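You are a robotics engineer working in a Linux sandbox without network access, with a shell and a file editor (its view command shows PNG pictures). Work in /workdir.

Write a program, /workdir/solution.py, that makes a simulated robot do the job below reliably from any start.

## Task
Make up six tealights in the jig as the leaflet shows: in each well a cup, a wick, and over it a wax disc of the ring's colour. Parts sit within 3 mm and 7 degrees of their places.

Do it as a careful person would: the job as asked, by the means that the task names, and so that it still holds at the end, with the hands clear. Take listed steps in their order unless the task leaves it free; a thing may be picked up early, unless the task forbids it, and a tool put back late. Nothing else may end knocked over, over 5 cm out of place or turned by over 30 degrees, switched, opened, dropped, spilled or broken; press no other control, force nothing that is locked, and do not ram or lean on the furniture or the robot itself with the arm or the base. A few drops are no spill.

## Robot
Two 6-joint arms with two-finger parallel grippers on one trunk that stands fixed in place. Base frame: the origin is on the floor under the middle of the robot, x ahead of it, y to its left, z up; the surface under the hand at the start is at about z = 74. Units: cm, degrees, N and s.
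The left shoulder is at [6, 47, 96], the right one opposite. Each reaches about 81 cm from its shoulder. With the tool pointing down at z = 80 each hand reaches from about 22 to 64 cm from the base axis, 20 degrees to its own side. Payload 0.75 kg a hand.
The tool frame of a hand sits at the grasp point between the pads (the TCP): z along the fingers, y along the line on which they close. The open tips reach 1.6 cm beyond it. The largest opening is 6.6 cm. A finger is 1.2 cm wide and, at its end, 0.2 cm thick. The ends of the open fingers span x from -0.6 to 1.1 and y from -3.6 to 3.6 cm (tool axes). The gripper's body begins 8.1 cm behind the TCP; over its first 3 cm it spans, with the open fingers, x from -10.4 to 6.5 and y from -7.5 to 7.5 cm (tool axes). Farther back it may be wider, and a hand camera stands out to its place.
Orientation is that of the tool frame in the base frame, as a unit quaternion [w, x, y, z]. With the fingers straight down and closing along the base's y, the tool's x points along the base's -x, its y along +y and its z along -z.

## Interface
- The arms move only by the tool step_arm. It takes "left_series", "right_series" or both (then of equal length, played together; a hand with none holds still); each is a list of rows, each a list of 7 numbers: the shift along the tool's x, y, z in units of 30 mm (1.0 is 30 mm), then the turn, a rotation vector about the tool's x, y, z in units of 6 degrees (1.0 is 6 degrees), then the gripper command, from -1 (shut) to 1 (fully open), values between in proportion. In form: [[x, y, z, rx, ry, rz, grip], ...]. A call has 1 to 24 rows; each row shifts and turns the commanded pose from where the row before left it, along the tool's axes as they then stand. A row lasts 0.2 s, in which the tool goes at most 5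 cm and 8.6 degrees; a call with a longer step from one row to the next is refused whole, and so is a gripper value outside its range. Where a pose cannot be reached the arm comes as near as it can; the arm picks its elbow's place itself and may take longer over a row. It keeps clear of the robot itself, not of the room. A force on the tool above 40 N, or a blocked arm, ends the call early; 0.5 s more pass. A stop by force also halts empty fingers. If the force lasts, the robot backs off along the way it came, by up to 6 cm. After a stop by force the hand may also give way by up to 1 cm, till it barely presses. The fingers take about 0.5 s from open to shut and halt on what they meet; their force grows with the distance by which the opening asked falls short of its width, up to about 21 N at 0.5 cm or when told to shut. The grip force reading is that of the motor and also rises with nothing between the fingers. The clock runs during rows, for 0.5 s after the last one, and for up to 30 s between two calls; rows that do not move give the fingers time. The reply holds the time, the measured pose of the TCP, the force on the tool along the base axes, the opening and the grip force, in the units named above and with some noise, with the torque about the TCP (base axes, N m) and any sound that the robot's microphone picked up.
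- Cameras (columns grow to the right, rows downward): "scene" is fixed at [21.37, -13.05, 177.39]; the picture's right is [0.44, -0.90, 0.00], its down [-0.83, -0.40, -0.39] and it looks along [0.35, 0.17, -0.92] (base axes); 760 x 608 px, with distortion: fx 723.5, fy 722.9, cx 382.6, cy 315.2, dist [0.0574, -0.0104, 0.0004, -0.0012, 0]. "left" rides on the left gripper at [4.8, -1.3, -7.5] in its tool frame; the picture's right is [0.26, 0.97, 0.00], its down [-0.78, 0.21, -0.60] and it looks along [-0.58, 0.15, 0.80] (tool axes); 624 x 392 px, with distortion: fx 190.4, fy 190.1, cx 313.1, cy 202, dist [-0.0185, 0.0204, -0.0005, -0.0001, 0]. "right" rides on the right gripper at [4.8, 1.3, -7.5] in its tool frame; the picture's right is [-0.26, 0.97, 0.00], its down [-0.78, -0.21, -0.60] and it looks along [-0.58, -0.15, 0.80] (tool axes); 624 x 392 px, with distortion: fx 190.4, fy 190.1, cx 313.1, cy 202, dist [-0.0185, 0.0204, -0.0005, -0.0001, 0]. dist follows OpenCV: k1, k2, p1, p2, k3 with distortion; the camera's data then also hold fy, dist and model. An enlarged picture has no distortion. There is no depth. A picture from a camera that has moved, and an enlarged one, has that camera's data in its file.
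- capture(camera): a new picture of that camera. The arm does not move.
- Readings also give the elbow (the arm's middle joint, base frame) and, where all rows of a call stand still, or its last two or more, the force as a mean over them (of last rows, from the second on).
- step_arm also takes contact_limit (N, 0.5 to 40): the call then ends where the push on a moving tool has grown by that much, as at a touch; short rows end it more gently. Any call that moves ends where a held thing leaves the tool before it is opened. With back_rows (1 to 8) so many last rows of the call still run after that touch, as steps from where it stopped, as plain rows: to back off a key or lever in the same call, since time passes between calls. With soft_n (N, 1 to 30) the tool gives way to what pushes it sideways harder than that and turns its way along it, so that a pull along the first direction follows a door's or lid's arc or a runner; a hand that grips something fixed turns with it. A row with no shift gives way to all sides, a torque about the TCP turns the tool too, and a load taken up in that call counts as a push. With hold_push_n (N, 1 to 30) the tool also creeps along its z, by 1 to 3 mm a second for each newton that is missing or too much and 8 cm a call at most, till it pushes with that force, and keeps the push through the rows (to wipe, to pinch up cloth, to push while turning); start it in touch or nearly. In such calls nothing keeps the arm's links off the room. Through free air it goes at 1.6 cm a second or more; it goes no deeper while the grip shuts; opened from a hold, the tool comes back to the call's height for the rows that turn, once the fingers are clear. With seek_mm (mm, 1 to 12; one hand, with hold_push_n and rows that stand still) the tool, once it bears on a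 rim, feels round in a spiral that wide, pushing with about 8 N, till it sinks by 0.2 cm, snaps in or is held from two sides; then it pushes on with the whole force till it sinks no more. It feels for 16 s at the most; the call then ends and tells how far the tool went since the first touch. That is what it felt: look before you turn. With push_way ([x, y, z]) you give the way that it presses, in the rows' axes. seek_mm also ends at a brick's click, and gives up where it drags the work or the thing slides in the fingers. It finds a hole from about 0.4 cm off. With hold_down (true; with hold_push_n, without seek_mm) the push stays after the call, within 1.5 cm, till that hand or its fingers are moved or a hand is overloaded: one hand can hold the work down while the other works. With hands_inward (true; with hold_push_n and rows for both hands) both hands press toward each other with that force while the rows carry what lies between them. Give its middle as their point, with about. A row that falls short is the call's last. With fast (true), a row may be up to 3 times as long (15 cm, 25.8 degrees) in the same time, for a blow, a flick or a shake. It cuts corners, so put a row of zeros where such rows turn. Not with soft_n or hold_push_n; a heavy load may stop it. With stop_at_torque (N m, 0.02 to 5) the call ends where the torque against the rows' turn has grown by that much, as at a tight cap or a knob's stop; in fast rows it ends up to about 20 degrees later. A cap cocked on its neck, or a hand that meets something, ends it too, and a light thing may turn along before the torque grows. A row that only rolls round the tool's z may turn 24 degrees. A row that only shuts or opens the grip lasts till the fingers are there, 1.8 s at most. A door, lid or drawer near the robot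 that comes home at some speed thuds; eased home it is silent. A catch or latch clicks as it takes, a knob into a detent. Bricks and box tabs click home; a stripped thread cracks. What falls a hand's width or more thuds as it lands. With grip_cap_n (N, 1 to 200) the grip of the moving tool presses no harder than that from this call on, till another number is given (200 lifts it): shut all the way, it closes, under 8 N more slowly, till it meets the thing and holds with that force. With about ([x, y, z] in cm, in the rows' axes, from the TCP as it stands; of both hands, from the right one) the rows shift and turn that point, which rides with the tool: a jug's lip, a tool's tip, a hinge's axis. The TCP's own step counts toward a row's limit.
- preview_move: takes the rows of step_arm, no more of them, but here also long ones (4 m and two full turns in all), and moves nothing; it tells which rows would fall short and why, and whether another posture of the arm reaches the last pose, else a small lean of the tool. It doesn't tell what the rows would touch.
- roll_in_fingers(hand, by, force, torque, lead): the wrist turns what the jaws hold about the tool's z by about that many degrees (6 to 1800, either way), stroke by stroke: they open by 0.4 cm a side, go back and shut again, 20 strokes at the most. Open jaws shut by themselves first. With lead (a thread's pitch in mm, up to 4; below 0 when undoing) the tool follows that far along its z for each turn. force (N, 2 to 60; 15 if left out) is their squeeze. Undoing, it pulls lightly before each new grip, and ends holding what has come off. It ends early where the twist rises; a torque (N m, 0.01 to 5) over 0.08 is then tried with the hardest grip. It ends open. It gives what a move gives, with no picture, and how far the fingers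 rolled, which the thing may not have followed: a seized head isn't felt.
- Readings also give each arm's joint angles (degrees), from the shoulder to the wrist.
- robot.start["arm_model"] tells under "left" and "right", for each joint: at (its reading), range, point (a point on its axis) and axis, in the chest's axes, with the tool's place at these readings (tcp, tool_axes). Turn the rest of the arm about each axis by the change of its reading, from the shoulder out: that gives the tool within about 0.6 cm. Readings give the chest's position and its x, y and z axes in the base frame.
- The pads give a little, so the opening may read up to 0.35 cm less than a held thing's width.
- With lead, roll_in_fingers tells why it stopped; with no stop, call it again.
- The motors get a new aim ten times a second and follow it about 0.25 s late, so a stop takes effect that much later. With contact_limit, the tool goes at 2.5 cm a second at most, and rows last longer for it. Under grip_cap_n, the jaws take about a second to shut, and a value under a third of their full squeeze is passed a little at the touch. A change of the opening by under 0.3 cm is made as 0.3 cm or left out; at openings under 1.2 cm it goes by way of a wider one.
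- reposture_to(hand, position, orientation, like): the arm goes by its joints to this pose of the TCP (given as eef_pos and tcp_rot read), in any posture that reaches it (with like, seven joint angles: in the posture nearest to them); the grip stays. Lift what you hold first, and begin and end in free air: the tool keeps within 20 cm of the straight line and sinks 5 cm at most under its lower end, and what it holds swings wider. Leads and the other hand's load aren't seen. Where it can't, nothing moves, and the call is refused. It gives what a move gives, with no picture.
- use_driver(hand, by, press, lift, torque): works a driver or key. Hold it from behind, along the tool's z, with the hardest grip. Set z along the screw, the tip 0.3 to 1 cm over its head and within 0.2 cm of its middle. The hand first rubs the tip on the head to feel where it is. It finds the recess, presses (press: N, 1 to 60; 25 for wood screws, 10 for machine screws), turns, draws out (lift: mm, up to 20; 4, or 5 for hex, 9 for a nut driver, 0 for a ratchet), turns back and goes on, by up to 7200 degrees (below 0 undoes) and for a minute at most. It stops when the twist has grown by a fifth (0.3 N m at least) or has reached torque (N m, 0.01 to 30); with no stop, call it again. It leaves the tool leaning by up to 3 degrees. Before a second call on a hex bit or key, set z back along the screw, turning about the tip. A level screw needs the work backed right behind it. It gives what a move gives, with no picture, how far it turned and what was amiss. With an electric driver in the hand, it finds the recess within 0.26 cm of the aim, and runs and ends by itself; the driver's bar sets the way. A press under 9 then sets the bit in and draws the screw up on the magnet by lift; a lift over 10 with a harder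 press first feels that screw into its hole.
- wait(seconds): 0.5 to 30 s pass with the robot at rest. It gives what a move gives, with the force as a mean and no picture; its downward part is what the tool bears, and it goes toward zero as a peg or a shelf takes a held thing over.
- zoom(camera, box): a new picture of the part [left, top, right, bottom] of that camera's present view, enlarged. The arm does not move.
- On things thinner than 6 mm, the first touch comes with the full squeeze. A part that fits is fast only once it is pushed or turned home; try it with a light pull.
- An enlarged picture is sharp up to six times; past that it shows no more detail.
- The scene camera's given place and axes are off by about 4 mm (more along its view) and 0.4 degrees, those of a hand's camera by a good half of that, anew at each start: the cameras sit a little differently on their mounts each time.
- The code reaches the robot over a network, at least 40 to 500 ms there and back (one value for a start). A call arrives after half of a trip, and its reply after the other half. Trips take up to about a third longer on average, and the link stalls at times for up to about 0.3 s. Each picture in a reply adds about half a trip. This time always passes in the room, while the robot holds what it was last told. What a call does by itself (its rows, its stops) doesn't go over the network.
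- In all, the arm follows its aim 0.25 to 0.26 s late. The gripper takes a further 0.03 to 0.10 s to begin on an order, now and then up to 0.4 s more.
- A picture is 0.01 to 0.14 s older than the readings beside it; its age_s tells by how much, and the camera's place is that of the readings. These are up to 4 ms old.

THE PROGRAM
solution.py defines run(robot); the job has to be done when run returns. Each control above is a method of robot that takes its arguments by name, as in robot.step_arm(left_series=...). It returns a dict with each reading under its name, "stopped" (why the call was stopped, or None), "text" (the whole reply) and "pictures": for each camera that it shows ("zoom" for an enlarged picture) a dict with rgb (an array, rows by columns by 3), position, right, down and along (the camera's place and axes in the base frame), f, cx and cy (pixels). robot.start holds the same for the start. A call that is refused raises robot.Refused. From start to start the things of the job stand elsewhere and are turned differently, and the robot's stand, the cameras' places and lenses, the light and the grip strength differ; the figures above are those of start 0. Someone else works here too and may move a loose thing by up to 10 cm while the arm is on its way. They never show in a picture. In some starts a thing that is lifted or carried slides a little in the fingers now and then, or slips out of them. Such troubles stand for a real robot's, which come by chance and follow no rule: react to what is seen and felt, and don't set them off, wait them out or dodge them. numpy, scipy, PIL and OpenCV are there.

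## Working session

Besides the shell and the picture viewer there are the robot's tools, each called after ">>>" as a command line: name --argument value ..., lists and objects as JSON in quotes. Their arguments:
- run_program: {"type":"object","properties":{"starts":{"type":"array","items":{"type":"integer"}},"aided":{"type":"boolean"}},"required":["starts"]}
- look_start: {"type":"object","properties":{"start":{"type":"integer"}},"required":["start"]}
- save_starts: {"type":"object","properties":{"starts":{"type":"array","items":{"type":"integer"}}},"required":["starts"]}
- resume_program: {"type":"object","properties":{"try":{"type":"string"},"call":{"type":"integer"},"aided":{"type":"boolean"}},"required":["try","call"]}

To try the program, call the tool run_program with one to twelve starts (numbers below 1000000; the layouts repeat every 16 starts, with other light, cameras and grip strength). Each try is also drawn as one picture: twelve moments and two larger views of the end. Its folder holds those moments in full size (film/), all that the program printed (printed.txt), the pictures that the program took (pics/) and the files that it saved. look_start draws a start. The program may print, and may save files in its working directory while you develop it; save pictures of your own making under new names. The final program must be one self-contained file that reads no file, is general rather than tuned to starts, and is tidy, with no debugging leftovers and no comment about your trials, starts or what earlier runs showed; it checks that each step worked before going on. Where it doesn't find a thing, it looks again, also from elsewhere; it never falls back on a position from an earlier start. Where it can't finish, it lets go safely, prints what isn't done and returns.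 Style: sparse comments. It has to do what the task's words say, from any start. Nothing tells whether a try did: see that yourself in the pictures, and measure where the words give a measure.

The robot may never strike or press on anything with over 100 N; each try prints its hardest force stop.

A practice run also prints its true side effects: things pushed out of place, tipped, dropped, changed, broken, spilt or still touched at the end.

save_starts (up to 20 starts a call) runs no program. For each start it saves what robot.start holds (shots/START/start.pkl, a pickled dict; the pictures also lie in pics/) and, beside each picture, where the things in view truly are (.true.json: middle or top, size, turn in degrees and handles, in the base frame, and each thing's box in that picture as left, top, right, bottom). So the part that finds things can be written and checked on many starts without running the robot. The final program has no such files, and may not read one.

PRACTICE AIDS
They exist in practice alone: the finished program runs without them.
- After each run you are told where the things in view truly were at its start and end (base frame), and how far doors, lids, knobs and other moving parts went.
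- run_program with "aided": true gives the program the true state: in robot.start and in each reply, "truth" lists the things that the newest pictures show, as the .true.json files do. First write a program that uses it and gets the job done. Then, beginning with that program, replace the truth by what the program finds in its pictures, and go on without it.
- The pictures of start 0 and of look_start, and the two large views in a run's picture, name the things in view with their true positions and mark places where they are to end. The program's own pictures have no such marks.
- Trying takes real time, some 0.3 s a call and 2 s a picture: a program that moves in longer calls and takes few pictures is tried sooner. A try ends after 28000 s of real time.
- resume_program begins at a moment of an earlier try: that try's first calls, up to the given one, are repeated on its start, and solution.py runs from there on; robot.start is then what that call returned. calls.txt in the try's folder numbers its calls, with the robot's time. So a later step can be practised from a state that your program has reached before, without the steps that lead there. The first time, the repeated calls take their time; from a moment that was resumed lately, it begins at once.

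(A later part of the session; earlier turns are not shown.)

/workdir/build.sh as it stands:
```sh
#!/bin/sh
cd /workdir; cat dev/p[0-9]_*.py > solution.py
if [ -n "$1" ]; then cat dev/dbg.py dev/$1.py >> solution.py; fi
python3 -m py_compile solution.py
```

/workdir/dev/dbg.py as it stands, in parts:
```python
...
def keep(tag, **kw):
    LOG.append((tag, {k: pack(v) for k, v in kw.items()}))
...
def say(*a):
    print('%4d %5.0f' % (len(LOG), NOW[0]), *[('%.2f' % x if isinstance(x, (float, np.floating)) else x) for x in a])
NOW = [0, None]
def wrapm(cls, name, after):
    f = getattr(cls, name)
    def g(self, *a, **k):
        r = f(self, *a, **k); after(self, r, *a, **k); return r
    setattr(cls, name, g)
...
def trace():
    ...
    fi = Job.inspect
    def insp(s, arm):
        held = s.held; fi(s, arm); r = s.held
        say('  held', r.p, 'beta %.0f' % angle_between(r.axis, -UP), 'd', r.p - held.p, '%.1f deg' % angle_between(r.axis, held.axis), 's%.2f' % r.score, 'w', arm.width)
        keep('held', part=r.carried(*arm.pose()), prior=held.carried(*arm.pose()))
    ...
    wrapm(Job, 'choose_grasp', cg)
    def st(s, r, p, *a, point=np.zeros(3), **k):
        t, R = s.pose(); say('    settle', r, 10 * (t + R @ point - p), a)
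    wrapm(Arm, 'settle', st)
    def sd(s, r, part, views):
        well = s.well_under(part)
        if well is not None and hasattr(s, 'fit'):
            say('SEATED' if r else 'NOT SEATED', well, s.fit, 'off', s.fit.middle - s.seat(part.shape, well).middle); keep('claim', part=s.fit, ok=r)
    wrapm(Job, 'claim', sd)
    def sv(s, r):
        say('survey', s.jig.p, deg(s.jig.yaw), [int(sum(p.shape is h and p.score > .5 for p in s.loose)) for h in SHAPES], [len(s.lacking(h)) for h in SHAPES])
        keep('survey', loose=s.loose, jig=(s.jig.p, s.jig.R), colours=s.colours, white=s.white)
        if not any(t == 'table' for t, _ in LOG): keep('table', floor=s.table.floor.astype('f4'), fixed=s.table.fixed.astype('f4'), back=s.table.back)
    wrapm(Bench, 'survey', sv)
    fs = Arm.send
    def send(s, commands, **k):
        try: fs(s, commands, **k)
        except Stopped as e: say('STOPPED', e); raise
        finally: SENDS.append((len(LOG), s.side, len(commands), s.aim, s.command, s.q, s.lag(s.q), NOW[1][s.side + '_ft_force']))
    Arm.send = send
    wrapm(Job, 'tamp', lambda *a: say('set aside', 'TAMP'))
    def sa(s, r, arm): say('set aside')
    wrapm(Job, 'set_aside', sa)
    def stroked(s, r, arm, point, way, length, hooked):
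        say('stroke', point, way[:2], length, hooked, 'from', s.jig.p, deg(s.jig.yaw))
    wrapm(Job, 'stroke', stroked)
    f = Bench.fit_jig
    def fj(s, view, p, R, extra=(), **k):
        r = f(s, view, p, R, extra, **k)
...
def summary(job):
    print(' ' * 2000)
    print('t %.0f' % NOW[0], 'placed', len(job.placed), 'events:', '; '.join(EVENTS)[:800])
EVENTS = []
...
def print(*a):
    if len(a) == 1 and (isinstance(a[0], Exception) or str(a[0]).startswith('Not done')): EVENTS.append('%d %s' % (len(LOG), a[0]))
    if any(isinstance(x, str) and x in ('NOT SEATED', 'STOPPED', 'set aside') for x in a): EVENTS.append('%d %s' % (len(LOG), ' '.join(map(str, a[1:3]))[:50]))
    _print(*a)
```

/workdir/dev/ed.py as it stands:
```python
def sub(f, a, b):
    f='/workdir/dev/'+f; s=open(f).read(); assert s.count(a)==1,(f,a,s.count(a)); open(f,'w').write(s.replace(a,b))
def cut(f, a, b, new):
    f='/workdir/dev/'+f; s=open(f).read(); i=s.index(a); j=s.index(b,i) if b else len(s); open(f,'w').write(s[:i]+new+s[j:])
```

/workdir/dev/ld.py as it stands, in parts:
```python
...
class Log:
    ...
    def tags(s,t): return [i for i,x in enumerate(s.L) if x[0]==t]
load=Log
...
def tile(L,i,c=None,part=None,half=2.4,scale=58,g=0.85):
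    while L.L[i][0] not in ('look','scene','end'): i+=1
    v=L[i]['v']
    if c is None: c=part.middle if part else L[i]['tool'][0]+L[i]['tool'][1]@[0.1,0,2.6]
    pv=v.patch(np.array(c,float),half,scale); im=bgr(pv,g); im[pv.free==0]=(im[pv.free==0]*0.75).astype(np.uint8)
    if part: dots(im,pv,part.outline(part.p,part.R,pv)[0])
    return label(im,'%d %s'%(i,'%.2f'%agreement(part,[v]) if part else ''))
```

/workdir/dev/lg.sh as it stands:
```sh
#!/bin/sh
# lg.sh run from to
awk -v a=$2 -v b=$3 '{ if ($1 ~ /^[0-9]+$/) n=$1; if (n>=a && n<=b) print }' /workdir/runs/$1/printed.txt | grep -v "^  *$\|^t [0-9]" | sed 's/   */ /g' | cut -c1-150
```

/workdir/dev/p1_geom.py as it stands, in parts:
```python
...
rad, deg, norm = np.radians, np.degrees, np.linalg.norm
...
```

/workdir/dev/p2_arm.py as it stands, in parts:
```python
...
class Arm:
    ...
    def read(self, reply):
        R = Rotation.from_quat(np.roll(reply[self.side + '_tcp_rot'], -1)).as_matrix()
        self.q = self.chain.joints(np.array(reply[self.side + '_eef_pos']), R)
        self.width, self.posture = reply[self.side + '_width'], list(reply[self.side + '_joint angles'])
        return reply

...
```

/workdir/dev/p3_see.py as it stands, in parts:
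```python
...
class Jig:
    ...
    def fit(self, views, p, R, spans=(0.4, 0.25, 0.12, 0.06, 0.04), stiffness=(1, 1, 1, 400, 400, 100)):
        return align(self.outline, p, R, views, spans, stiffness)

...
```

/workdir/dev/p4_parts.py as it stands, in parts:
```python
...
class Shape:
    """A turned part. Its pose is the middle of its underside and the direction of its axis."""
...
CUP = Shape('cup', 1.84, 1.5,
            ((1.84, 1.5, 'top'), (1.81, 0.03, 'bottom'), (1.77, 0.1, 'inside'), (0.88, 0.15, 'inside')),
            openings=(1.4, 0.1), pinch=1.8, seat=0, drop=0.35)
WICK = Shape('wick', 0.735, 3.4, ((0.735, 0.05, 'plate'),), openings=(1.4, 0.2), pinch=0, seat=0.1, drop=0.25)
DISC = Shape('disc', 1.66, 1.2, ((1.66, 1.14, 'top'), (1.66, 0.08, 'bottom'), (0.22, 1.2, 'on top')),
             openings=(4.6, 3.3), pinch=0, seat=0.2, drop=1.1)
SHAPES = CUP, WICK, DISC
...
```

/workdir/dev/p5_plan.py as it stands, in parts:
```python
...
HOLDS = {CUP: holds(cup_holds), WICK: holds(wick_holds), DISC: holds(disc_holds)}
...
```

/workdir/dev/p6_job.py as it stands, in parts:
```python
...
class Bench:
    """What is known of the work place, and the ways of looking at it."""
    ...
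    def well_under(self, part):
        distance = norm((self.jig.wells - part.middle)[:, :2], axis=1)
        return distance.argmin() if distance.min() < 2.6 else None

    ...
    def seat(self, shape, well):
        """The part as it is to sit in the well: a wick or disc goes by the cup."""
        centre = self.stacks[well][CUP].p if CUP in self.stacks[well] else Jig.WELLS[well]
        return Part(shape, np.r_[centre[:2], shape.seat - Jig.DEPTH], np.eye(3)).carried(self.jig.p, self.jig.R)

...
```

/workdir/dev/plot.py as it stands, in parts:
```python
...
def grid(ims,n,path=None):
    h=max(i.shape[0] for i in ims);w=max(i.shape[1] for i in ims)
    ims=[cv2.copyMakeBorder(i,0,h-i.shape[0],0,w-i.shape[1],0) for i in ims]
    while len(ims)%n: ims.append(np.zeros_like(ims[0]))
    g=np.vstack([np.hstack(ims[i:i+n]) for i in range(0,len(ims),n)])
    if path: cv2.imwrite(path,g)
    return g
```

View /workdir/pics/a.png

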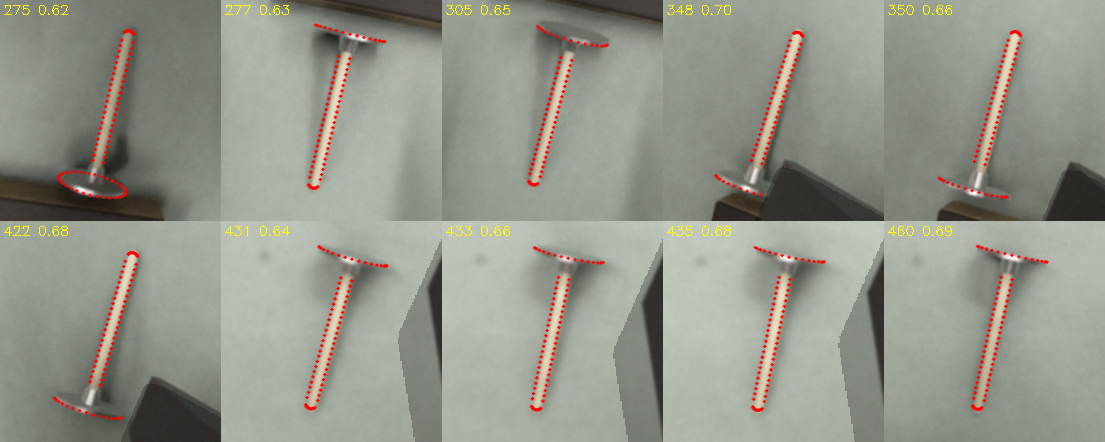

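```bash
cd /workdir && python3 - <<'EOF'
exec(open('/workdir/dev/ed.py').read())
sub('p4_parts.py',"DISC = Shape('disc', 1.66, 1.2, ((1.66, 1.14, 'top'), (1.66, 0.08, 'bottom'),","DISC = Shape('disc', 1.7, 1.2, ((1.7, 1.2, 'top'), (1.7, 0, 'bottom'),")
sub('dbg.py',"""    def insp(s, arm):
        held = s.held; fi(s, arm); r = s.held
""","""    fl = locate
    def loc(held, views):
        LAST[1] = fl(held, views); return LAST[1]
    fr = refine
    def ref(*a, **k):
        LAST[0] = fr(*a, **k); return LAST[0]
    globals()['locate'], globals()['refine'] = loc, ref
    def insp(s, arm, *a):
        held = s.held; LAST[1] = None
        try: fi(s, arm, *a)
        finally:
            if LAST[1]: told(arm, held, LAST[1])
    def told(arm, held, r):
""")
sub('dbg.py',"NOW = [0, None]","NOW = [0, None]; LAST = [None, None]")
sub('dbg.py',"say('    settle', r, 10 * (t + R @ point - p), a)","say('    settle', (10 * (t + R @ point - p)).round(1), a, NOW[1][s.side + '_ft_force'])")
cut('dbg.py',"    def sd(s, r, part","    wrapm(Job, 'claim'","""    fc = Bench.claim
    def sd(s, part, views):
        well = s.well_under(part); LAST[0] = None; seat = well is not None and s.seat(part.shape, well); r = fc(s, part, views); fit = LAST[0]
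        if fit:
            say('SEATED' if r else 'NOT SEATED', well, fit, 'off', fit.middle - seat.middle); keep('claim', part=fit, ok=r)
        return r
""")
sub('dbg.py',"    wrapm(Job, 'claim', sd)","    Bench.claim = sd")
sub('dbg.py',"wrapm(Job, 'tamp', lambda *a: say('set aside', 'TAMP'))","wrapm(Job, 'centre_disc', lambda *a: say('CENTRED', 'disc'))")
sub('dbg.py',"('NOT SEATED', 'STOPPED', 'set aside')","('NOT SEATED', 'STOPPED', 'set aside', 'CENTRED')")
sub('dbg.py',"' '.join(map(str, a[1:3]))[:50]","' '.join(map(str, a[1:3]))[:30]")
sub('dbg.py',"'; '.join(EVENTS)[:800]","'; '.join(EVENTS).replace('NOT SEATED', 'NS').replace('set aside', 'SA')[:600]")
EOF
./build.sh e14 && cat > /tmp/t6.py <<'EOF'
exec(open('/workdir/dev/ld.py').read())
for s in SHAPES: print(s.name,len(HOLDS[s][0]))
p,R,c=HOLDS[CUP]
for k in range(0,len(p),2): print('%.0f'%deg(np.arctan2(R[k][0,2],-R[k][2,2])),p[k],'%.1f'%c[k],end=' | ')
EOF
python3 /tmp/t6.py
```

```text
cup 98
wick 436
disc 108
-60 [ 0.51 -1.8   2.32] 7.0 | -60 [ 0.35 -1.8   2.17] 7.3 | -53 [ 0.61 -1.8   2.45] 5.6 | -53 [ 0.5 -1.8  2.3] 5.0 | -53 [ 0.43 -1.8   2.15] 5.2 | -45 [ 0.59 -1.8   2.56] 4.4 | -45 [ 0.55 -1.8   2.41] 3.8 | -45 [ 0.54 -1.8   2.26] 3.4 | -38 [ 0.55 -1.8   2.63] 3.5 | -38 [ 0.57 -1.8   2.48] 2.9 | -38 [ 0.58 -1.8   2.33] 2.2 | -30 [ 0.5  -1.8   2.69] 2.6 | -30 [ 0.58 -1.8   2.54] 2.0 | -30 [ 0.53 -1.8   2.39] 1.4 | -22 [ 0.5  -1.8   2.71] 2.0 | -22 [ 0.48 -1.8   2.56] 1.4 | -22 [ 0.42 -1.8   2.41] 0.8 | -15 [ 0.38 -1.8   2.7 ] 1.6 | -15 [ 0.33 -1.8   2.55] 1.0 | -15 [ 0.3 -1.8  2.4] 0.4 | -7 [ 0.21 -1.8   2.66] 1.3 | -7 [ 0.19 -1.8   2.51] 0.7 | -7 [ 0.18 -1.8   2.36] 0.1 | 0 [ 0.08 -1.8   2.6 ] 1.2 | 0 [ 0.08 -1.8   2.45] 0.6 | 0 [ 0.08 -1.8   2.3 ] 0.0 | 7 [-0.06 -1.8   2.68] 1.3 | 7 [-0.04 -1.8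   2.53] 0.7 | 7 [-0.02 -1.8   2.38] 0.1 | 15 [-0.23 -1.8   2.74] 1.6 | 15 [-0.18 -1.8   2.59] 1.0 | 15 [-0.15 -1.8   2.44] 0.4 | 22 [-0.36 -1.8   2.77] 2.0 | 22 [-0.34 -1.8   2.62] 1.4 | 22 [-0.28 -1.8   2.47] 0.8 | 30 [-0.36 -1.8   2.76] 2.6 | 30 [-0.42 -1.8   2.61] 2.0 | 30 [-0.4  -1.8   2.46] 1.4 | 38 [-0.43 -1.8   2.73] 3.5 | 38 [-0.44 -1.8   2.58] 2.9 | 38 [-0.46 -1.8   2.43] 2.3 | 45 [-0.49 -1.8   2.66] 4.4 | 45 [-0.44 -1.8   2.51] 3.8 | 45 [-0.4  -1.8   2.36] 3.6 | 53 [-0.51 -1.8   2.57] 5.6 | 53 [-0.41 -1.8   2.42] 5.0 | 53 [-0.31 -1.8   2.27] 5.4 | 60 [-0.43 -1.8   2.45] 7.0 | 60 [-0.23 -1.8   2.3 ] 7.5 | 
```

>>> run_program --starts '[0,3,4,6,9,11]'

```text
start 0: the program ran to its end; ended at 1411 s after 949 calls; force stops 0; side effects: none; picture: runs/033_start0/film.png
truly, at the start (base frame, cm): tealight jig middle [51.5, 10.4, 75.1], turned 149.0 degrees; tealight cup middle [49.9, 42.9, 75.6], turned -16.0 degrees; wick middle [51.6, 28.5, 76.6], turned 142.0 degrees; cream wax disc middle [65.7, -9.0, 75.5], turned -43.0 degrees; tealight cup middle [68.1, 40.0, 75.4], turned 56.0 degrees; wick middle [59.3, 34.8, 76.6], turned -136.0 degrees; red wax disc middle [68.5, -26.6, 75.2], turned -125.0 degrees; tealight cup middle [47.3, 27.0, 75.6], turned 90.0 degrees; wick middle [62.1, 30.3, 76.6], turned 153.0 degrees; green wax disc middle [53.2, -26.4, 75.5], turned 153.0 degrees; tealight cup middle [56.3, 46.0, 75.3], turned -52.0 degrees; wick middle [59.0, -12.1, 76.6], turned 144.0 degrees; red wax disc middle [60.4, -27.0, 75.5], turned 160.0 degrees; tealight cup middle [67.9, 28.3, 75.5], turned 71.0 degrees; wick middle [56.5, -9.0, 76.6], turned -58.0 degrees; green wax disc middle [51.9, -7.9, 75.5], turned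 34.0 degrees
truly, at the end (base frame, cm): tealight jig middle [51.3, 9.9, 75.1], turned 150.0 degrees; tealight cup middle [47.2, 16.0, 76.3], turned -75.0 degrees; wick middle [47.1, 15.9, 77.4], turned 116.0 degrees; cream wax disc middle [58.6, 9.4, 76.3], turned -54.0 degrees; tealight cup middle [58.6, 9.4, 76.3], turned 59.0 degrees; wick middle [43.9, 10.2, 77.4], turned -149.0 degrees; red wax disc middle [52.9, 12.6, 76.3], turned -18.0 degrees; tealight cup middle [44.0, 10.3, 76.3], turned 67.0 degrees; wick middle [52.8, 12.7, 77.4], turned 125.0 degrees; green wax disc middle [49.6, 7.0, 76.3], turned -170.0 degrees; tealight cup middle [52.9, 12.7, 76.3], turned -116.0 degrees; wick middle [58.5, 9.4, 77.4], turned 178.0 degrees; red wax disc middle [55.2, 3.7, 76.3], turned -164.0 degrees; tealight cup middle [55.3, 3.7, 76.3], turned 61.0 degrees; wick middle [49.6, 7.0, 77.4], turned -40.0 degrees; green wax disc middle [47.1, 15.9, 76.3], turned 68.0 degrees
4.3   2.15 76.19] -39.00
 379  1354 stroke [26.38  8.31 76.24] [ 0.97 -0.24] 6.00 False from [37.95  7.58 76.24] -31.99
 380  1370 stroke [37.16  1.7  76.23] [0.63 0.78] 6.00 False from [43.44  6.68 76.23] -21.00
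 381  1385 stroke [35.92 10.44 76.23] [ 0.98 -0.22] 3.75 False from [47.51 10.   76.23] -30.62
 382  1402 stroke [41.73  4.64 76.15] [0.65 0.76] 2.25 False from [50.01  8.7  76.15] -22.27
                                                                                                                                                                                                                                                                                                                                                                                                                                                                                                                                                                                                                                                                                                                                                                                                                                                                                                                                                                                                                                                                                                                                                                                                                                                                                                                                                                                                                                                                                                                                                                                                                                                                                                                                                                                                                                                                                                                                                                                                                                                                                
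t 1411 placed 18 events: 299 the disc is not in the fingers as it was; 355 NS 3; 357 CENTRED disc

start 3: the program ran to its end; ended at 1408 s after 769 calls; force stops 0; side effects: tl wick1 is still touched; picture: runs/033_start3/film.png
truly, at the start (base frame, cm): tealight jig middle [56.7, -4.0, 75.1], turned 180.0 degrees; tealight cup middle [45.8, 30.9, 75.6], turned -90.0 degrees; wick middle [65.8, 37.2, 74.4], turned -148.0 degrees; cream wax disc middle [58.2, -20.0, 75.5], turned 164.0 degrees; tealight cup middle [41.5, 12.0, 75.3], turned -83.0 degrees; wick middle [66.8, 10.8, 74.4], turned -146.0 degrees; red wax disc middle [49.0, -21.1, 75.5], turned -92.0 degrees; tealight cup middle [62.0, 12.4, 75.4], turned 71.0 degrees; wick middle [60.1, 34.2, 76.6], turned 172.0 degrees; green wax disc middle [55.5, -31.1, 75.5], turned -100.0 degrees; tealight cup middle [55.7, 32.2, 75.6], turned 10.0 degrees; wick middle [59.7, -28.6, 76.6], turned 174.0 degrees; red wax disc middle [63.1, -34.2, 75.5], turned -113.0 degrees; tealight cup middle [66.7, 28.0, 75.6], turned 53.0 degrees; wick middle [66.1, -39.1, 76.6], turned 109.0 degrees; green wax disc middle [66.9, -17.3, 75.3], turned 14.0 degrees
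truly, at the end (base frame, cm): tealight jig middle [57.3, -4.0, 75.1], turned 175.0 degrees; tealight cup middle [51.0, -0.1, 76.3], turned -152.0 degrees; wick middle [57.4, -0.8, 77.4], turned -90.0 degrees; cream wax disc middle [58.2, -20.0, 75.5], turned 164.0 degrees; tealight cup middle [57.5, -0.7, 76.3], turned -73.0 degrees; wick middle [15.2, 27.6, 96.6], turned -13.0 degrees; red wax disc middle [49.0, -21.1, 75.5], turned -92.0 degrees; tealight cup middle [63.5, -7.9, 76.3], turned 35.0 degrees; wick middle [51.0, -0.2, 77.4], turned 129.0 degrees; green wax disc middle [55.5, -31.1, 75.5], turned -100.0 degrees; tealight cup middle [50.4, -6.6, 76.3], turned -49.0 degrees; wick middle [50.3, -6.6, 77.4], turned -49.0 degrees; red wax disc middle [65.0, -31.8, 75.5], turned -114.0 degrees; tealight cup middle [56.9, -7.3, 76.3], turned -24.0 degrees; wick middle [56.8, -7.3, 77.4], turned 152.0 degrees; green wax disc middle [66.9, -17.3, 75.3], turned 14.0 degrees
                                                                                                                                                                                                                                                                                                                                                                                                                                                                                                                                                                                                                                                                                                                                                                                                                                                                                                                                                                                                                                                                                                                                                                                                                                                                                                                                                                                                                                                         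                                                                                                                                                                                                                                                                                                                                                                                                                                                                                        
t 1406 placed 11 events: 175 the wick is not in the fingers as it was; 177 no wick there; 239 SA; 277 STOPPED the left hand fell sho; 277 the left hand fell short; 277 STOPPED the left hand fell sho; 277 the left hand fell short; 277 STOPPED the left hand fell sho; 277 the left hand fell short; 277 STOPPED the left hand fell sho; 277 the left hand fell short; 277 STOPPED the left hand fell sho; 277 the left hand fell short; 277 STOPPED the left hand fell sho; 277 the left hand fell short; 277 STOPPED the left hand fell sho; 277 the left hand fell short; 277 STOPPED the left hand fell sho; 277 the left hand fell short;

start 4: the program ran to its end; ended at 1266 s after 803 calls; force stops 0; side effects: none; picture: runs/033_start4/film.png
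truly, at the start (base frame, cm): tealight jig middle [46.2, -2.8, 75.1], turned -2.0 degrees; tealight cup middle [48.0, 40.9, 75.4], turned 144.0 degrees; wick middle [68.6, 37.9, 75.7], turned 162.0 degrees; cream wax disc middle [54.7, -23.2, 75.5], turned -88.0 degrees; tealight cup middle [47.3, 29.0, 75.6], turned 90.0 degrees; wick middle [62.8, 16.6, 75.7], turned 167.0 degrees; red wax disc middle [46.2, -17.4, 75.5], turned -167.0 degrees; tealight cup middle [47.3, 22.0, 75.6], turned 90.0 degrees; wick middle [59.3, 34.1, 76.6], turned 164.0 degrees; green wax disc middle [58.7, -30.1, 75.5], turned 114.0 degrees; tealight cup middle [64.2, 34.3, 75.6], turned 73.0 degrees; wick middle [62.5, -25.5, 76.6], turned -175.0 degrees; red wax disc middle [67.3, -32.3, 75.5], turned -131.0 degrees; tealight cup middle [60.0, 28.1, 75.6], turned -16.0 degrees; wick middle [48.8, -29.6, 76.6], turned -155.0 degrees; green wax disc middle [52.6, -14.8, 75.5], turned 112.0 degrees
truly, at the end (base frame, cm): tealight jig middle [45.4, -3.2, 75.1], turned -2.0 degrees; tealight cup middle [38.8, 0.2, 76.3], turned 16.0 degrees; wick middle [68.6, 37.9, 75.7], turned 162.0 degrees; cream wax disc middle [54.7, -23.2, 75.5], turned -88.0 degrees; tealight cup middle [45.4, 0.0, 76.3], turned 45.0 degrees; wick middle [65.5, 16.3, 75.7], turned 95.0 degrees; red wax disc middle [46.2, -17.4, 75.5], turned -167.0 degrees; tealight cup middle [52.0, -0.1, 76.3], turned 62.0 degrees; wick middle [38.8, 0.2, 77.4], turned 75.0 degrees; green wax disc middle [58.7, -30.1, 75.5], turned 114.0 degrees; tealight cup middle [51.8, -6.7, 76.3], turned 4.0 degrees; wick middle [45.2, -6.4, 77.4], turned -144.0 degrees; red wax disc middle [67.3, -32.3, 75.5], turned -131.0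 degrees; tealight cup middle [38.6, -6.3, 76.3], turned -81.0 degrees; wick middle [38.5, -6.3, 77.4], turned -124.0 degrees; green wax disc middle [52.6, -14.8, 75.5], turned 112.0 degrees
                                                                                                                                                                                                                                                                                                                                                                                                                                                                                                                                                                                                                                                                                                                                                                                                                                                                                                                                                                                                                                                                                                                                                                                                                                                                                                                                                                                                                                                                                                                                                                                                                                                                                                                                                                                                                                                                                                                                                                                                                                                  
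t 1265 placed 9 events: 189 no wick there; 211 no wick there; 234 no room to grip the wick; 262 no wick there; 291 the wick is not in the fingers as it was; 293 no wick there; 322 the wick is not in the fingers as it was; 324 no wick there; 353 the wick is not in the fingers as it was; 355 no wick there; 384 the wick is not in the fingers as it was; 386 no wick there; 415 the wick is not in the fingers as it was; 417 no wick there; 422 Not done: 3 of the wells lack their wick.; 422 Not done: 6 of the wells lack their disc.

start 6: the program ran to its end; ended at 1649 s after 1033 calls; force stops 1, the hardest at 40 N; side effects: none; picture: runs/033_start6/film.png
truly, at the start (base frame, cm): tealight jig middle [58.6, -3.3, 75.1], turned 164.0 degrees; tealight cup middle [68.8, 32.5, 75.3], turned 72.0 degrees; wick middle [53.5, 33.7, 76.6], turned 178.0 degrees; cream wax disc middle [68.6, -28.3, 75.4], turned 147.0 degrees; tealight cup middle [48.0, 26.6, 75.6], turned -62.0 degrees; wick middle [47.3, 34.0, 76.6], turned -34.0 degrees; red wax disc middle [48.7, -19.9, 75.5], turned -95.0 degrees; tealight cup middle [47.3, 17.0, 75.6], turned 90.0 degrees; wick middle [56.4, 19.5, 76.6], turned -167.0 degrees; green wax disc middle [68.9, -34.2, 75.1], turned -172.0 degrees; tealight cup middle [57.5, 36.0, 75.3], turned 97.0 degrees; wick middle [67.0, -23.7, 76.6], turned 172.0 degrees; red wax disc middle [60.7, -25.4, 75.5], turned -176.0 degrees; tealight cup middle [40.7, 12.3, 75.3], turned 138.0 degrees; wick middle [60.9, -31.5, 76.6], turned -160.0 degrees; green wax disc middle [61.0, -16.5, 75.3], turned 110.0 degrees
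truly, at the end (base frame, cm): tealight jig middle [58.3, -4.2, 75.1], turned 166.0 degrees; tealight cup middle [63.8, -9.0, 76.3], turned 53.0 degrees; wick middle [51.0, -5.6, 77.4], turned -178.0 degrees; cream wax disc middle [68.6, -28.3, 75.4], turned 147.0 degrees; tealight cup middle [52.6, 0.6, 76.3], turned -82.0 degrees; wick middle [52.5, 0.6, 77.4], turned -70.0 degrees; red wax disc middle [48.7, -19.9, 75.5], turned -95.0 degrees; tealight cup middle [59.0, -1.0, 76.3], turned 76.0 degrees; wick middle [58.9, -1.0, 77.4], turned -175.0 degrees; green wax disc middle [68.9, -34.2, 75.1], turned -172.0 degrees; tealight cup middle [57.4, -7.3, 76.3], turned 47.0 degrees; wick middle [63.7, -9.0, 77.4], turned -147.0 degrees; red wax disc middle [60.7, -25.4, 75.5], turned -176.0 degrees; tealight cup middle [51.0, -5.7, 76.3], turned 142.0 degrees; wick middle [57.3, -7.3, 77.4], turned -109.0 degrees; green wax disc middle [61.0, -16.5, 75.3], turned 110.0 degrees
                                                                                                                                                                                                                                                                                                                                                                                                                                                                                                                                                                                                                                                                                                                                                                                                                                                                                                                                                                                                                                                                                                                                                                                                                                                                                                                                                                                                                                                         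                                                                                                                                                                                                                                                                                                                                                                                                                                                                                        
t 1648 placed 11 events: 69 STOPPED stopped in row 1 (left; 69 stopped in row 1 (left hand): the force on the tool passed its limit at 40 N (the readings are from after the stop); the commanded pose is now the measured one; 206 the wick is not in the fingers as it was; 209 SA; 213 no wick there; 280 no wick there; 309 no room to grip the wick; 332 no room to grip the wick; 361 the wick is not in the fingers as it was; 363 no wick there; 392 the wick is not in the fingers as it was; 394 no wick there; 422 no wick there; 444 no wick there; 467 no room to grip the wick; 496 the wick is not in the fingers as it was; 499 S

start 9: the program ran to its end; ended at 2193 s after 1447 calls; force stops 0; side effects: none; picture: runs/033_start9/film.png
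truly, at the start (base frame, cm): tealight jig middle [49.8, -3.2, 75.1], turned -98.0 degrees; tealight cup middle [54.1, 30.7, 75.6], turned -68.0 degrees; wick middle [60.0, 11.7, 75.7], turned 143.0 degrees; cream wax disc middle [47.0, -20.0, 75.5], turned -69.0 degrees; tealight cup middle [65.6, 12.4, 75.3], turned -27.0 degrees; wick middle [65.0, 27.6, 76.6], turned -150.0 degrees; red wax disc middle [66.8, -34.6, 75.5], turned 99.0 degrees; tealight cup middle [43.5, 12.3, 75.4], turned 86.0 degrees; wick middle [58.3, 38.1, 74.4], turned -171.0 degrees; green wax disc middle [57.2, -33.3, 75.5], turned 128.0 degrees; tealight cup middle [57.9, 19.1, 75.6], turned 74.0 degrees; wick middle [66.3, -26.8, 76.6], turned -180.0 degrees; red wax disc middle [47.3, -35.0, 75.5], turned -90.0 degrees; tealight cup middle [63.0, 35.3, 75.6], turned 156.0 degrees; wick middle [59.5, -40.6, 75.8], turned 2.0 degrees; green wax disc middle [57.4, -24.0, 75.5], turned 72.0 degrees
truly, at the end (base frame, cm): tealight jig middle [49.6, -2.8, 75.1], turned -99.0 degrees; tealight cup middle [47.4, 4.2, 76.3], turned -77.0 degrees; wick middle [53.9, 3.1, 77.4], turned 112.0 degrees; cream wax disc middle [47.0, -20.0, 75.5], turned -69.0 degrees; tealight cup middle [51.8, -9.9, 76.3], turned 0.0 degrees; wick middle [46.3, -2.2, 77.4], turned -177.0 degrees; red wax disc middle [66.8, -34.6, 75.5], turned 99.0 degrees; tealight cup middle [53.9, 3.2, 76.3], turned 125.0 degrees; wick middle [47.4, 4.2, 77.4], turned 118.0 degrees; green wax disc middle [57.2, -33.3, 75.5], turned 128.0 degrees; tealight cup middle [52.9, -3.4, 76.3], turned 39.0 degrees; wick middle [45.2, -8.7, 77.4], turned -134.0 degrees; red wax disc middle [47.3, -35.0, 75.5], turned -90.0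 degrees; tealight cup middle [46.3, -2.3, 76.3], turned 110.0 degrees; wick middle [51.7, -9.9, 77.4], turned -75.0 degrees; green wax disc middle [57.4, -24.0, 75.5], turned 72.0 degrees
                                                                                                                                                                                                                                                                                                                                                                                                                                                                                                                                                                                                                                                                                                                                                                                                                                                                                                                                                                                                                                                                                                                                                                                                                                                                                                                                                                                                                                                                                                                                                                                                                                                                                                                                                                                                                                                                                                                                                 
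t 2192 placed 11 events: 146 no wick there; 178 SA; 204 the wick is not in the fingers as it was; 206 no wick there; 232 no room to grip the wick; 258 no room to grip the wick; 290 SA; 301 SA; 347 no wick there; 369 no wick there; 391 no wick there; 419 no wick there; 447 no wick there; 473 no room to grip the wick; 495 no wick there; 521 no room to grip the wick; 553 SA; 569 no wick there; 594 no wick there; 619 no wick there; 648 the wick is not in the fingers as it was; 650 no wick there; 679 the wick is not in the fingers as it was; 681 no wick there; 709 no wick there; 734 no wick there; 759 no wick there; 784 no

start 11: the program ran to its end; ended at 1047 s after 626 calls; force stops 0; side effects: none; picture: runs/033_start11/film.png
truly, at the start (base frame, cm): tealight jig middle [46.9, 4.4, 75.1], turned -84.0 degrees; tealight cup middle [46.5, 21.7, 75.6], turned -3.0 degrees; wick middle [68.8, 26.7, 75.7], turned 149.0 degrees; cream wax disc middle [60.5, -27.3, 75.5], turned 70.0 degrees; tealight cup middle [67.4, 21.6, 75.5], turned 128.0 degrees; wick middle [53.5, 23.5, 76.6], turned -164.0 degrees; red wax disc middle [66.7, -18.4, 75.5], turned 105.0 degrees; tealight cup middle [59.3, 33.1, 75.6], turned 85.0 degrees; wick middle [69.3, 32.0, 74.4], turned 79.0 degrees; green wax disc middle [57.6, -21.8, 75.5], turned -88.0 degrees; tealight cup middle [57.8, 38.8, 75.6], turned 79.0 degrees; wick middle [65.0, -8.5, 74.4], turned 2.0 degrees; red wax disc middle [48.3, -28.5, 75.5], turned -6.0 degrees; tealight cup middle [66.6, 37.5, 75.6], turned -148.0 degrees; wick middle [45.2, -9.4, 74.4], turned -175.0 degrees; green wax disc middle [51.8, -12.4, 75.5], turned 168.0 degrees
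truly, at the end (base frame, cm): tealight jig middle [46.3, 5.1, 75.1], turned -83.0 degrees; tealight cup middle [42.1, 11.2, 76.3], turned -26.0 degrees; wick middle [68.8, 26.7, 75.7], turned 149.0 degrees; cream wax disc middle [60.5, -27.3, 75.5], turned 70.0 degrees; tealight cup middle [50.3, -1.1, 76.3], turned 120.0 degrees; wick middle [42.0, 11.2, 77.4], turned 172.0 degrees; red wax disc middle [66.7, -18.4, 75.5], turned 105.0 degrees; tealight cup middle [42.9, 4.7, 76.3], turned 30.0 degrees; green wax disc middle [57.6, -21.8, 75.5], turned -88.0 degrees; tealight cup middle [48.6, 12.1, 76.3], turned 44.0 degrees; wick middle [65.0, -8.5, 74.4], turned 2.0 degrees; red wax disc middle [48.4, -28.5, 75.5], turned -6.0 degrees; tealight cup middle [43.8, -1.9, 76.3], turned 156.0 degrees; wick middle [43.7, -1.8, 77.4], turned -97.0 degrees; green wax disc middle [51.8, -12.4, 75.5], turned 168.0 degrees; tealight cup middle [49.5, 5.5, 76.3], turned 109.0 degrees
                                                                                                                                                                                                                                                                                                                                                                                                                                                                                                                                                                                                                                                                                                                                                                                                                                                                                                                                                                                                                                                                                                                                                                                                                                                                                                                                                                                                                                                           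                                                                                                                                                                                                                                                                                                                                                                                                                                                                                       
t 1046 placed 9 events: 159 STOPPED the right hand fell sh; 159 the right hand fell short; 159 STOPPED the right hand fell sh; 159 the right hand fell short; 159 STOPPED the right hand fell sh; 159 the right hand fell short; 162 SA; 218 STOPPED the left hand fell sho; 218 the left hand fell short; 218 STOPPED the left hand fell sho; 218 the left hand fell short; 218 STOPPED the left hand fell sho; 218 the left hand fell short; 218 STOPPED the left hand fell sho; 218 the left hand fell short; 218 STOPPED the left hand fell sho; 218 the left hand fell short; 218 STOPPED the left hand fell sho; 218 the left hand fell sh
```

```bash
cd /workdir; sh dev/lg.sh 033_start4 130 300 | grep -v "settle\|jig d" | cut -c1-140
```

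```text
 130 483 grasp left tilt 8 beta 7 [0.29 1.8 2.37] q [-13. 22. -43. -3. 62. 11.] room [0.58]
 132 488 ident <cup [63.77 34.22 74.83] t0@180 s0.69> hover -0.07
 133 488 grasp left tilt 8 beta 7 [0.29 1.8 2.37] q [-13. 22. -43. -4. 62. 15.] room [0.58]
 135 501 held [0.48 1.81 2.34] beta 7 d [ 0.2 0.01 -0. ] 0.7 deg s0.63 w 0.15
 138 508 held [0.44 1.8 2.36] beta 5 d [-0.03 -0.01 0.02] 2.3 deg s0.68 w 0.15
 142 524 SEATED 4 <cup [40.89 -3.08 75.69] t1@86 s0.70> off [-0.03 0.05 0.13]
 144 535 ident <wick [ 48.28 -29.65 74.9 ] t0@-128 s0.74> hover -0.00
 145 535 grasp right tilt 0 beta 0 [0.1 0. 3.6] q [ 21. 43. -80. 3. 53. -1.] room [1.88]
 147 539 ident <wick [ 48.29 -29.63 74.86] t0@-100 s0.76> hover -0.04
 148 539 grasp right tilt 0 beta 0 [0.1 0. 3.6] q [ 21. 43. -80. 3. 53. -3.] room [1.88]
 150 553 held [0.09 0.01 3.55] beta 0 d [-0.03 0.01 -0. ] 0.1 deg s0.67 w 0.11
 153 560 held [0.1 0. 3.56] beta 0 d [ 0. -0. 0.01] 0.1 deg s0.62 w 0.11
 157 575 SEATED 0 <wick [27.8 -4.83 75.65] t0@-56 s0.59> off [-0.02 -0.06 0.02]
 159 586 ident <wick [58.9 34.01 74.89] t0@172 s0.81> hover -0.01
 160 586 grasp left tilt 0 beta 0 [ 0.1 -0. 3.6] q [-13. 28. -50. -1. 67. -2.] room [1.88]
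 162 590 ident <wick [58.91 34. 74.8 ] t0@119 s0.77> hover -0.10
 163 590 grasp left tilt 0 beta 0 [ 0.1 -0. 3.6] q [-13. 27. -50. -1. 67. -8.] room [1.88]
 165 604 held [0.34 0.01 3.73] beta 0 d [0.21 0.01 0.12] 0.3 deg s0.70 w 0.15
 168 612 held [0.33 0.01 3.74] beta 1 d [-0.01 0. 0.01] 0.3 deg s0.49 w 0.15
 172 624 SEATED 1 <wick [27.09 1.66 75.66] t0@32 s0.62> off [ 0.06 -0.06 0. ]
 174 635 ident <wick [ 62.02 -25.65 74.9 ] t0@-111 s0.81> hover -0.00
 175 635 grasp right tilt 8 beta 7 [0. 0. 3.72] q [ 20. 20. -36. 2. 67. 6.] room [1.88]
 177 639 ident <wick [ 62.05 -25.64 74.81] t0@-99 s0.79> hover -0.09
 178 639 grasp right tilt 8 beta 7 [0. 0. 3.72] q [ 20. 20. -36. 2. 68. 10.] room [1.88]
 180 652 held [-0.03 0.01 3.66] beta 8 d [-0.09 0.01 -0.03] 0.4 deg s0.76 w 0.07
 183 659 held [-0.01 -0.01 3.68] beta 8 d [ 0.02 -0.02 0.02] 0.1 deg s0.58 w 0.07
 187 678 SEATED 2 <wick [34.4 -3.91 75.68] t0@-114 s0.61> off [-0.02 -0.01 0.01]
no wick there
 209 701 survey [33.96 -0.71 76.2 ] 7.51 [0, 3, 6] [0, 3, 6]
no wick there
 231 733 survey [33.96 -0.71 76.2 ] 7.51 [0, 3, 6] [0, 3, 6]
 233 758 ident <wick [22.81 4.76 74.72] t81@-82 s0.70> hover -0.00
no room to grip the wick
 254 765 survey [33.96 -0.71 76.2 ] 7.51 [0, 3, 6] [0, 3, 6]
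 256 792 ident <wick [61.99 32.3 75.62] t101@-80 s0.54> hover -0.00
 257 792 grasp left tilt 4 beta 105 [2.09 0. 0.97] q [-15. 16. -31. -5. 73. 63.] room [0.07]
 259 798 ident <wick [62.58 28.99 75.5 ] t101@93 s0.50> hover -0.12
 260 798 grasp left tilt 26 beta 75 [-1. 0. 1.8] q [ -7. 19. -41. -29. 66. 88.] room [0.02]
no wick there
 282 813 survey [33.96 -0.71 76.2 ] 7.51 [0, 3, 6] [0, 3, 6]
 284 840 ident <wick [62.34 16.54 74. ] t0@71 s0.65> hover 0.00
 285 840 grasp left tilt 15 beta 15 [ 0.3 -0. 3.66] q [-28. 16. -31. 0. 60. -8.] room [0.85]
 287 844 ident <wick [62.39 16.52 73.92] t0@109 s0.65> hover -0.08
 288 844 grasp left tilt 15 beta 15 [ 0.3 -0. 3.66] q [-28. 16. -30. -1. 60. -4.] room [0.85]
 290 863 held [ 0.32 -0. 3.61] beta 15 d [ 0.01 -0. 0. ] 0.0 deg s-0.03 w 0.00
the wick is not in the fingers as it was
no wick there
```

View /workdir/runs/033_start0/film.png

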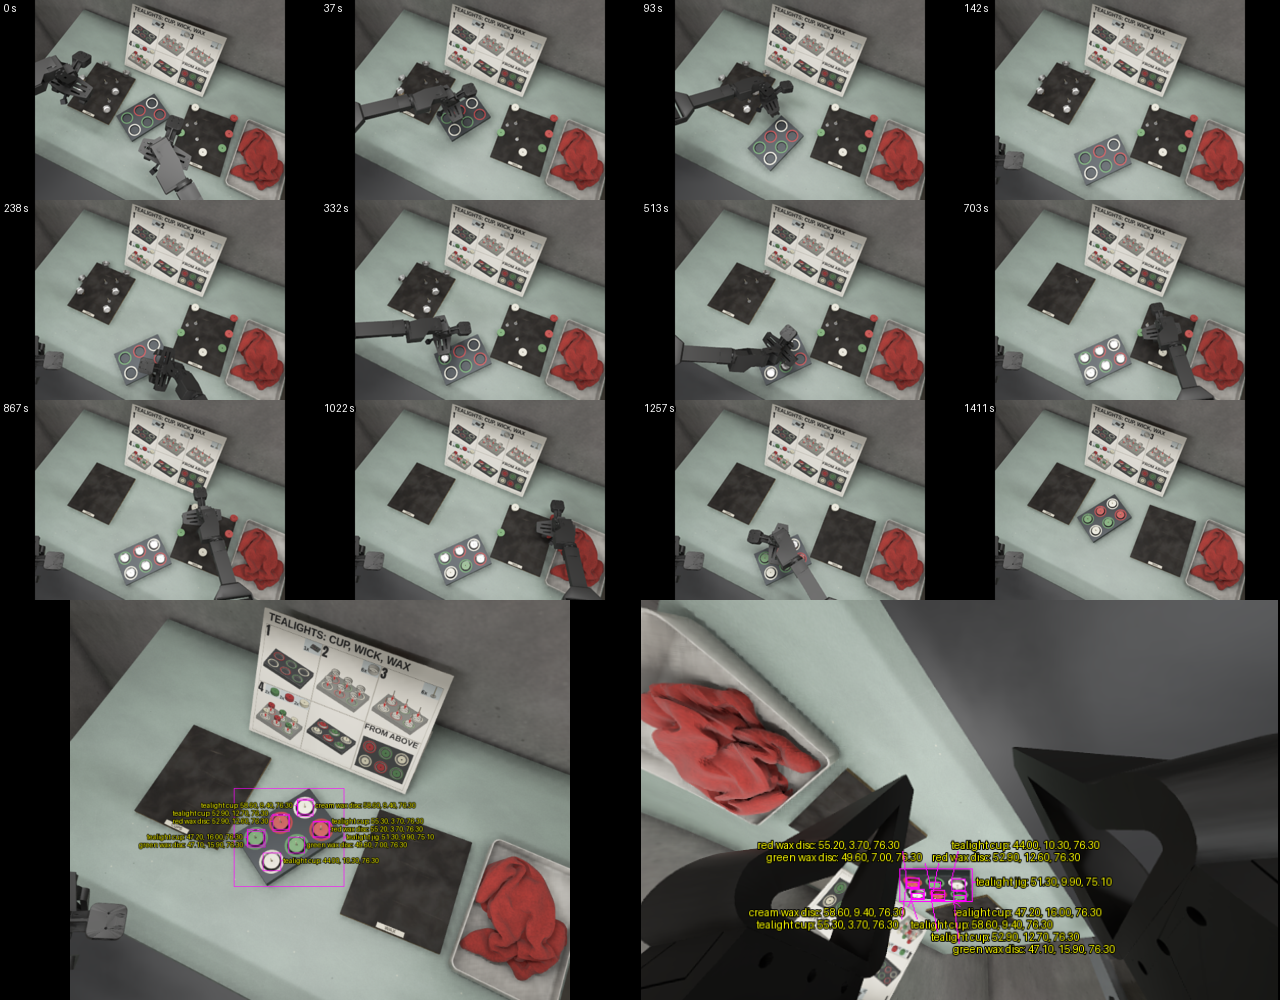

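```bash
cd /workdir && sh dev/lg.sh 033_start4 288 356 | grep -v "jig d" | cut -c1-140; cat > /tmp/t7.py <<'EOF'
exec(open('/workdir/dev/ld.py').read())
L=load('033_start4')
for i in L.tags('survey')[:6]: print(i,[p for p in L[i]['loose'] if p.shape is WICK])
ims=[]
for i in (287,318):
    k=[j for j in L.tags('ident') if j<=i+1][-1]; p=L[k]['part']
    ims+=[tile(L,k-2,part=p,half=4,scale=34),tile(L,k-1,part=p,half=4,scale=34),tile(L,k+1,part=p,half=4,scale=34),tile(L,k+2,part=p,half=4,scale=34)]
grid(ims,4,'/workdir/pics/a.png')
EOF
python3 /tmp/t7.py
```

```text
 288 844 grasp left tilt 15 beta 15 [ 0.3 -0. 3.66] q [-28. 16. -30. -1. 60. -4.] room [0.85]
 288 856 settle [ 0.3 0.2 -0.5] (0.1, 0.06, 6) [-9.8, 5.2, 1.7]
 290 863 held [ 0.32 -0. 3.61] beta 15 d [ 0.01 -0. 0. ] 0.0 deg s-0.03 w 0.00
the wick is not in the fingers as it was
 291 873 settle [-0.1 1.3 -0.6] (0.3, 0.08, 4) [-2.6, 2.7, 1.8]
no wick there
 313 887 survey [33.96 -0.71 76.2 ] 7.51 [0, 3, 6] [0, 3, 6]
 315 920 ident <wick [ 61.89 -19.34 75.62] t101@-76 s0.55> hover 0.00
 316 920 grasp right tilt 10 beta 97 [-1.39 -0. 1.3 ] q [ 23. 14. -27. 5. 67. -80.] room [0.01]
 318 927 ident <wick [ 62.3 -19.73 75.55] t101@-81 s0.46> hover -0.07
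 319 927 grasp right tilt 10 beta 97 [-1.39 -0. 1.3 ] q [ 23. 14. -27. 4. 67. -74.] room [0.01]
 319 936 settle [-0.7 -0.1 -0.4] (0.1, 0.06, 6) [-7.7, -3.1, -1.3]
 321 944 held [-0.79 0. 1.69] beta 97 d [0.6 0. 0.42] 0.0 deg s0.13 w 0.00
the wick is not in the fingers as it was
 322 959 settle [1.9 0.9 0. ] (0.3, 0.08, 4) [-6.8, -4.1, 3.2]
no wick there
 344 978 survey [33.96 -0.71 76.2 ] 7.51 [0, 3, 6] [0, 3, 6]
 346 1008 ident <wick [ 62.35 -23.02 75.62] t101@90 s0.56> hover -0.00
 347 1008 grasp right tilt 11 beta 105 [ 1.7 -0. 1.08] q [ 23. 15. -29. 3. 66. -69.] room [-0.01]
 349 1014 ident <wick [ 62.26 -19.77 75.63] t101@-81 s0.48> hover 0.01
 350 1014 grasp right tilt 10 beta 97 [-1.39 -0. 1.3 ] q [ 23. 14. -27. 4. 67. -75.] room [0.01]
 350 1026 settle [-1.2 -1. -1.9] (0.1, 0.06, 6) [-20.7, -8.5, 2.8]
 352 1034 held [-0.98 0. 1.7 ] beta 91 d [0.5 0. 0.56] 6.0 deg s0.11 w 0.00
the wick is not in the fingers as it was
 353 1049 settle [-1.2 -1.3 -0.8] (0.3, 0.08, 4) [-3.7, -1.0, 3.5]
no wick there
21 [<wick [58.92 34.05 74.9 ] t0@-140 s0.82>, <wick [ 62.13 -25.6   74.9 ] t0@155 s0.79>, <wick [62.39 16.52 74.  ] t0@-85 s0.77>, <wick [ 48.37 -29.64  74.9 ] t0@163 s0.76>, <wick [ 67.53 -17.54  74.72] t100@3 s0.75>, <wick [68.19 37.81 74.  ] t0@-34 s0.63>]
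209 [<wick [62.39 16.52 74.  ] t0@40 s0.77>, <wick [ 67.53 -17.54  74.72] t100@2 s0.76>, <wick [44.35 17.69 75.26] t100@177 s0.56>]
231 [<wick [62.39 16.52 74.  ] t0@40 s0.77>, <wick [ 67.53 -17.54  74.72] t100@2 s0.76>, <wick [23.09  5.25 74.72] t101@-89 s0.57>]
254 [<wick [62.39 16.52 74.  ] t0@40 s0.77>, <wick [ 67.53 -17.54  74.72] t100@2 s0.76>, <wick [62.12 32.23 75.62] t101@-80 s0.56>]
282 [<wick [62.39 16.52 74.  ] t0@40 s0.77>, <wick [ 67.53 -17.54  74.72] t100@2 s0.76>, <wick [67.14 17.75 74.72] t100@178 s0.56>]
313 [<wick [65.07 16.2  74.01] t0@-123 s0.77>, <wick [ 67.53 -17.54  74.72] t100@2 s0.76>, <wick [ 62.65 -22.89  75.62] t102@93 s0.56>]
```

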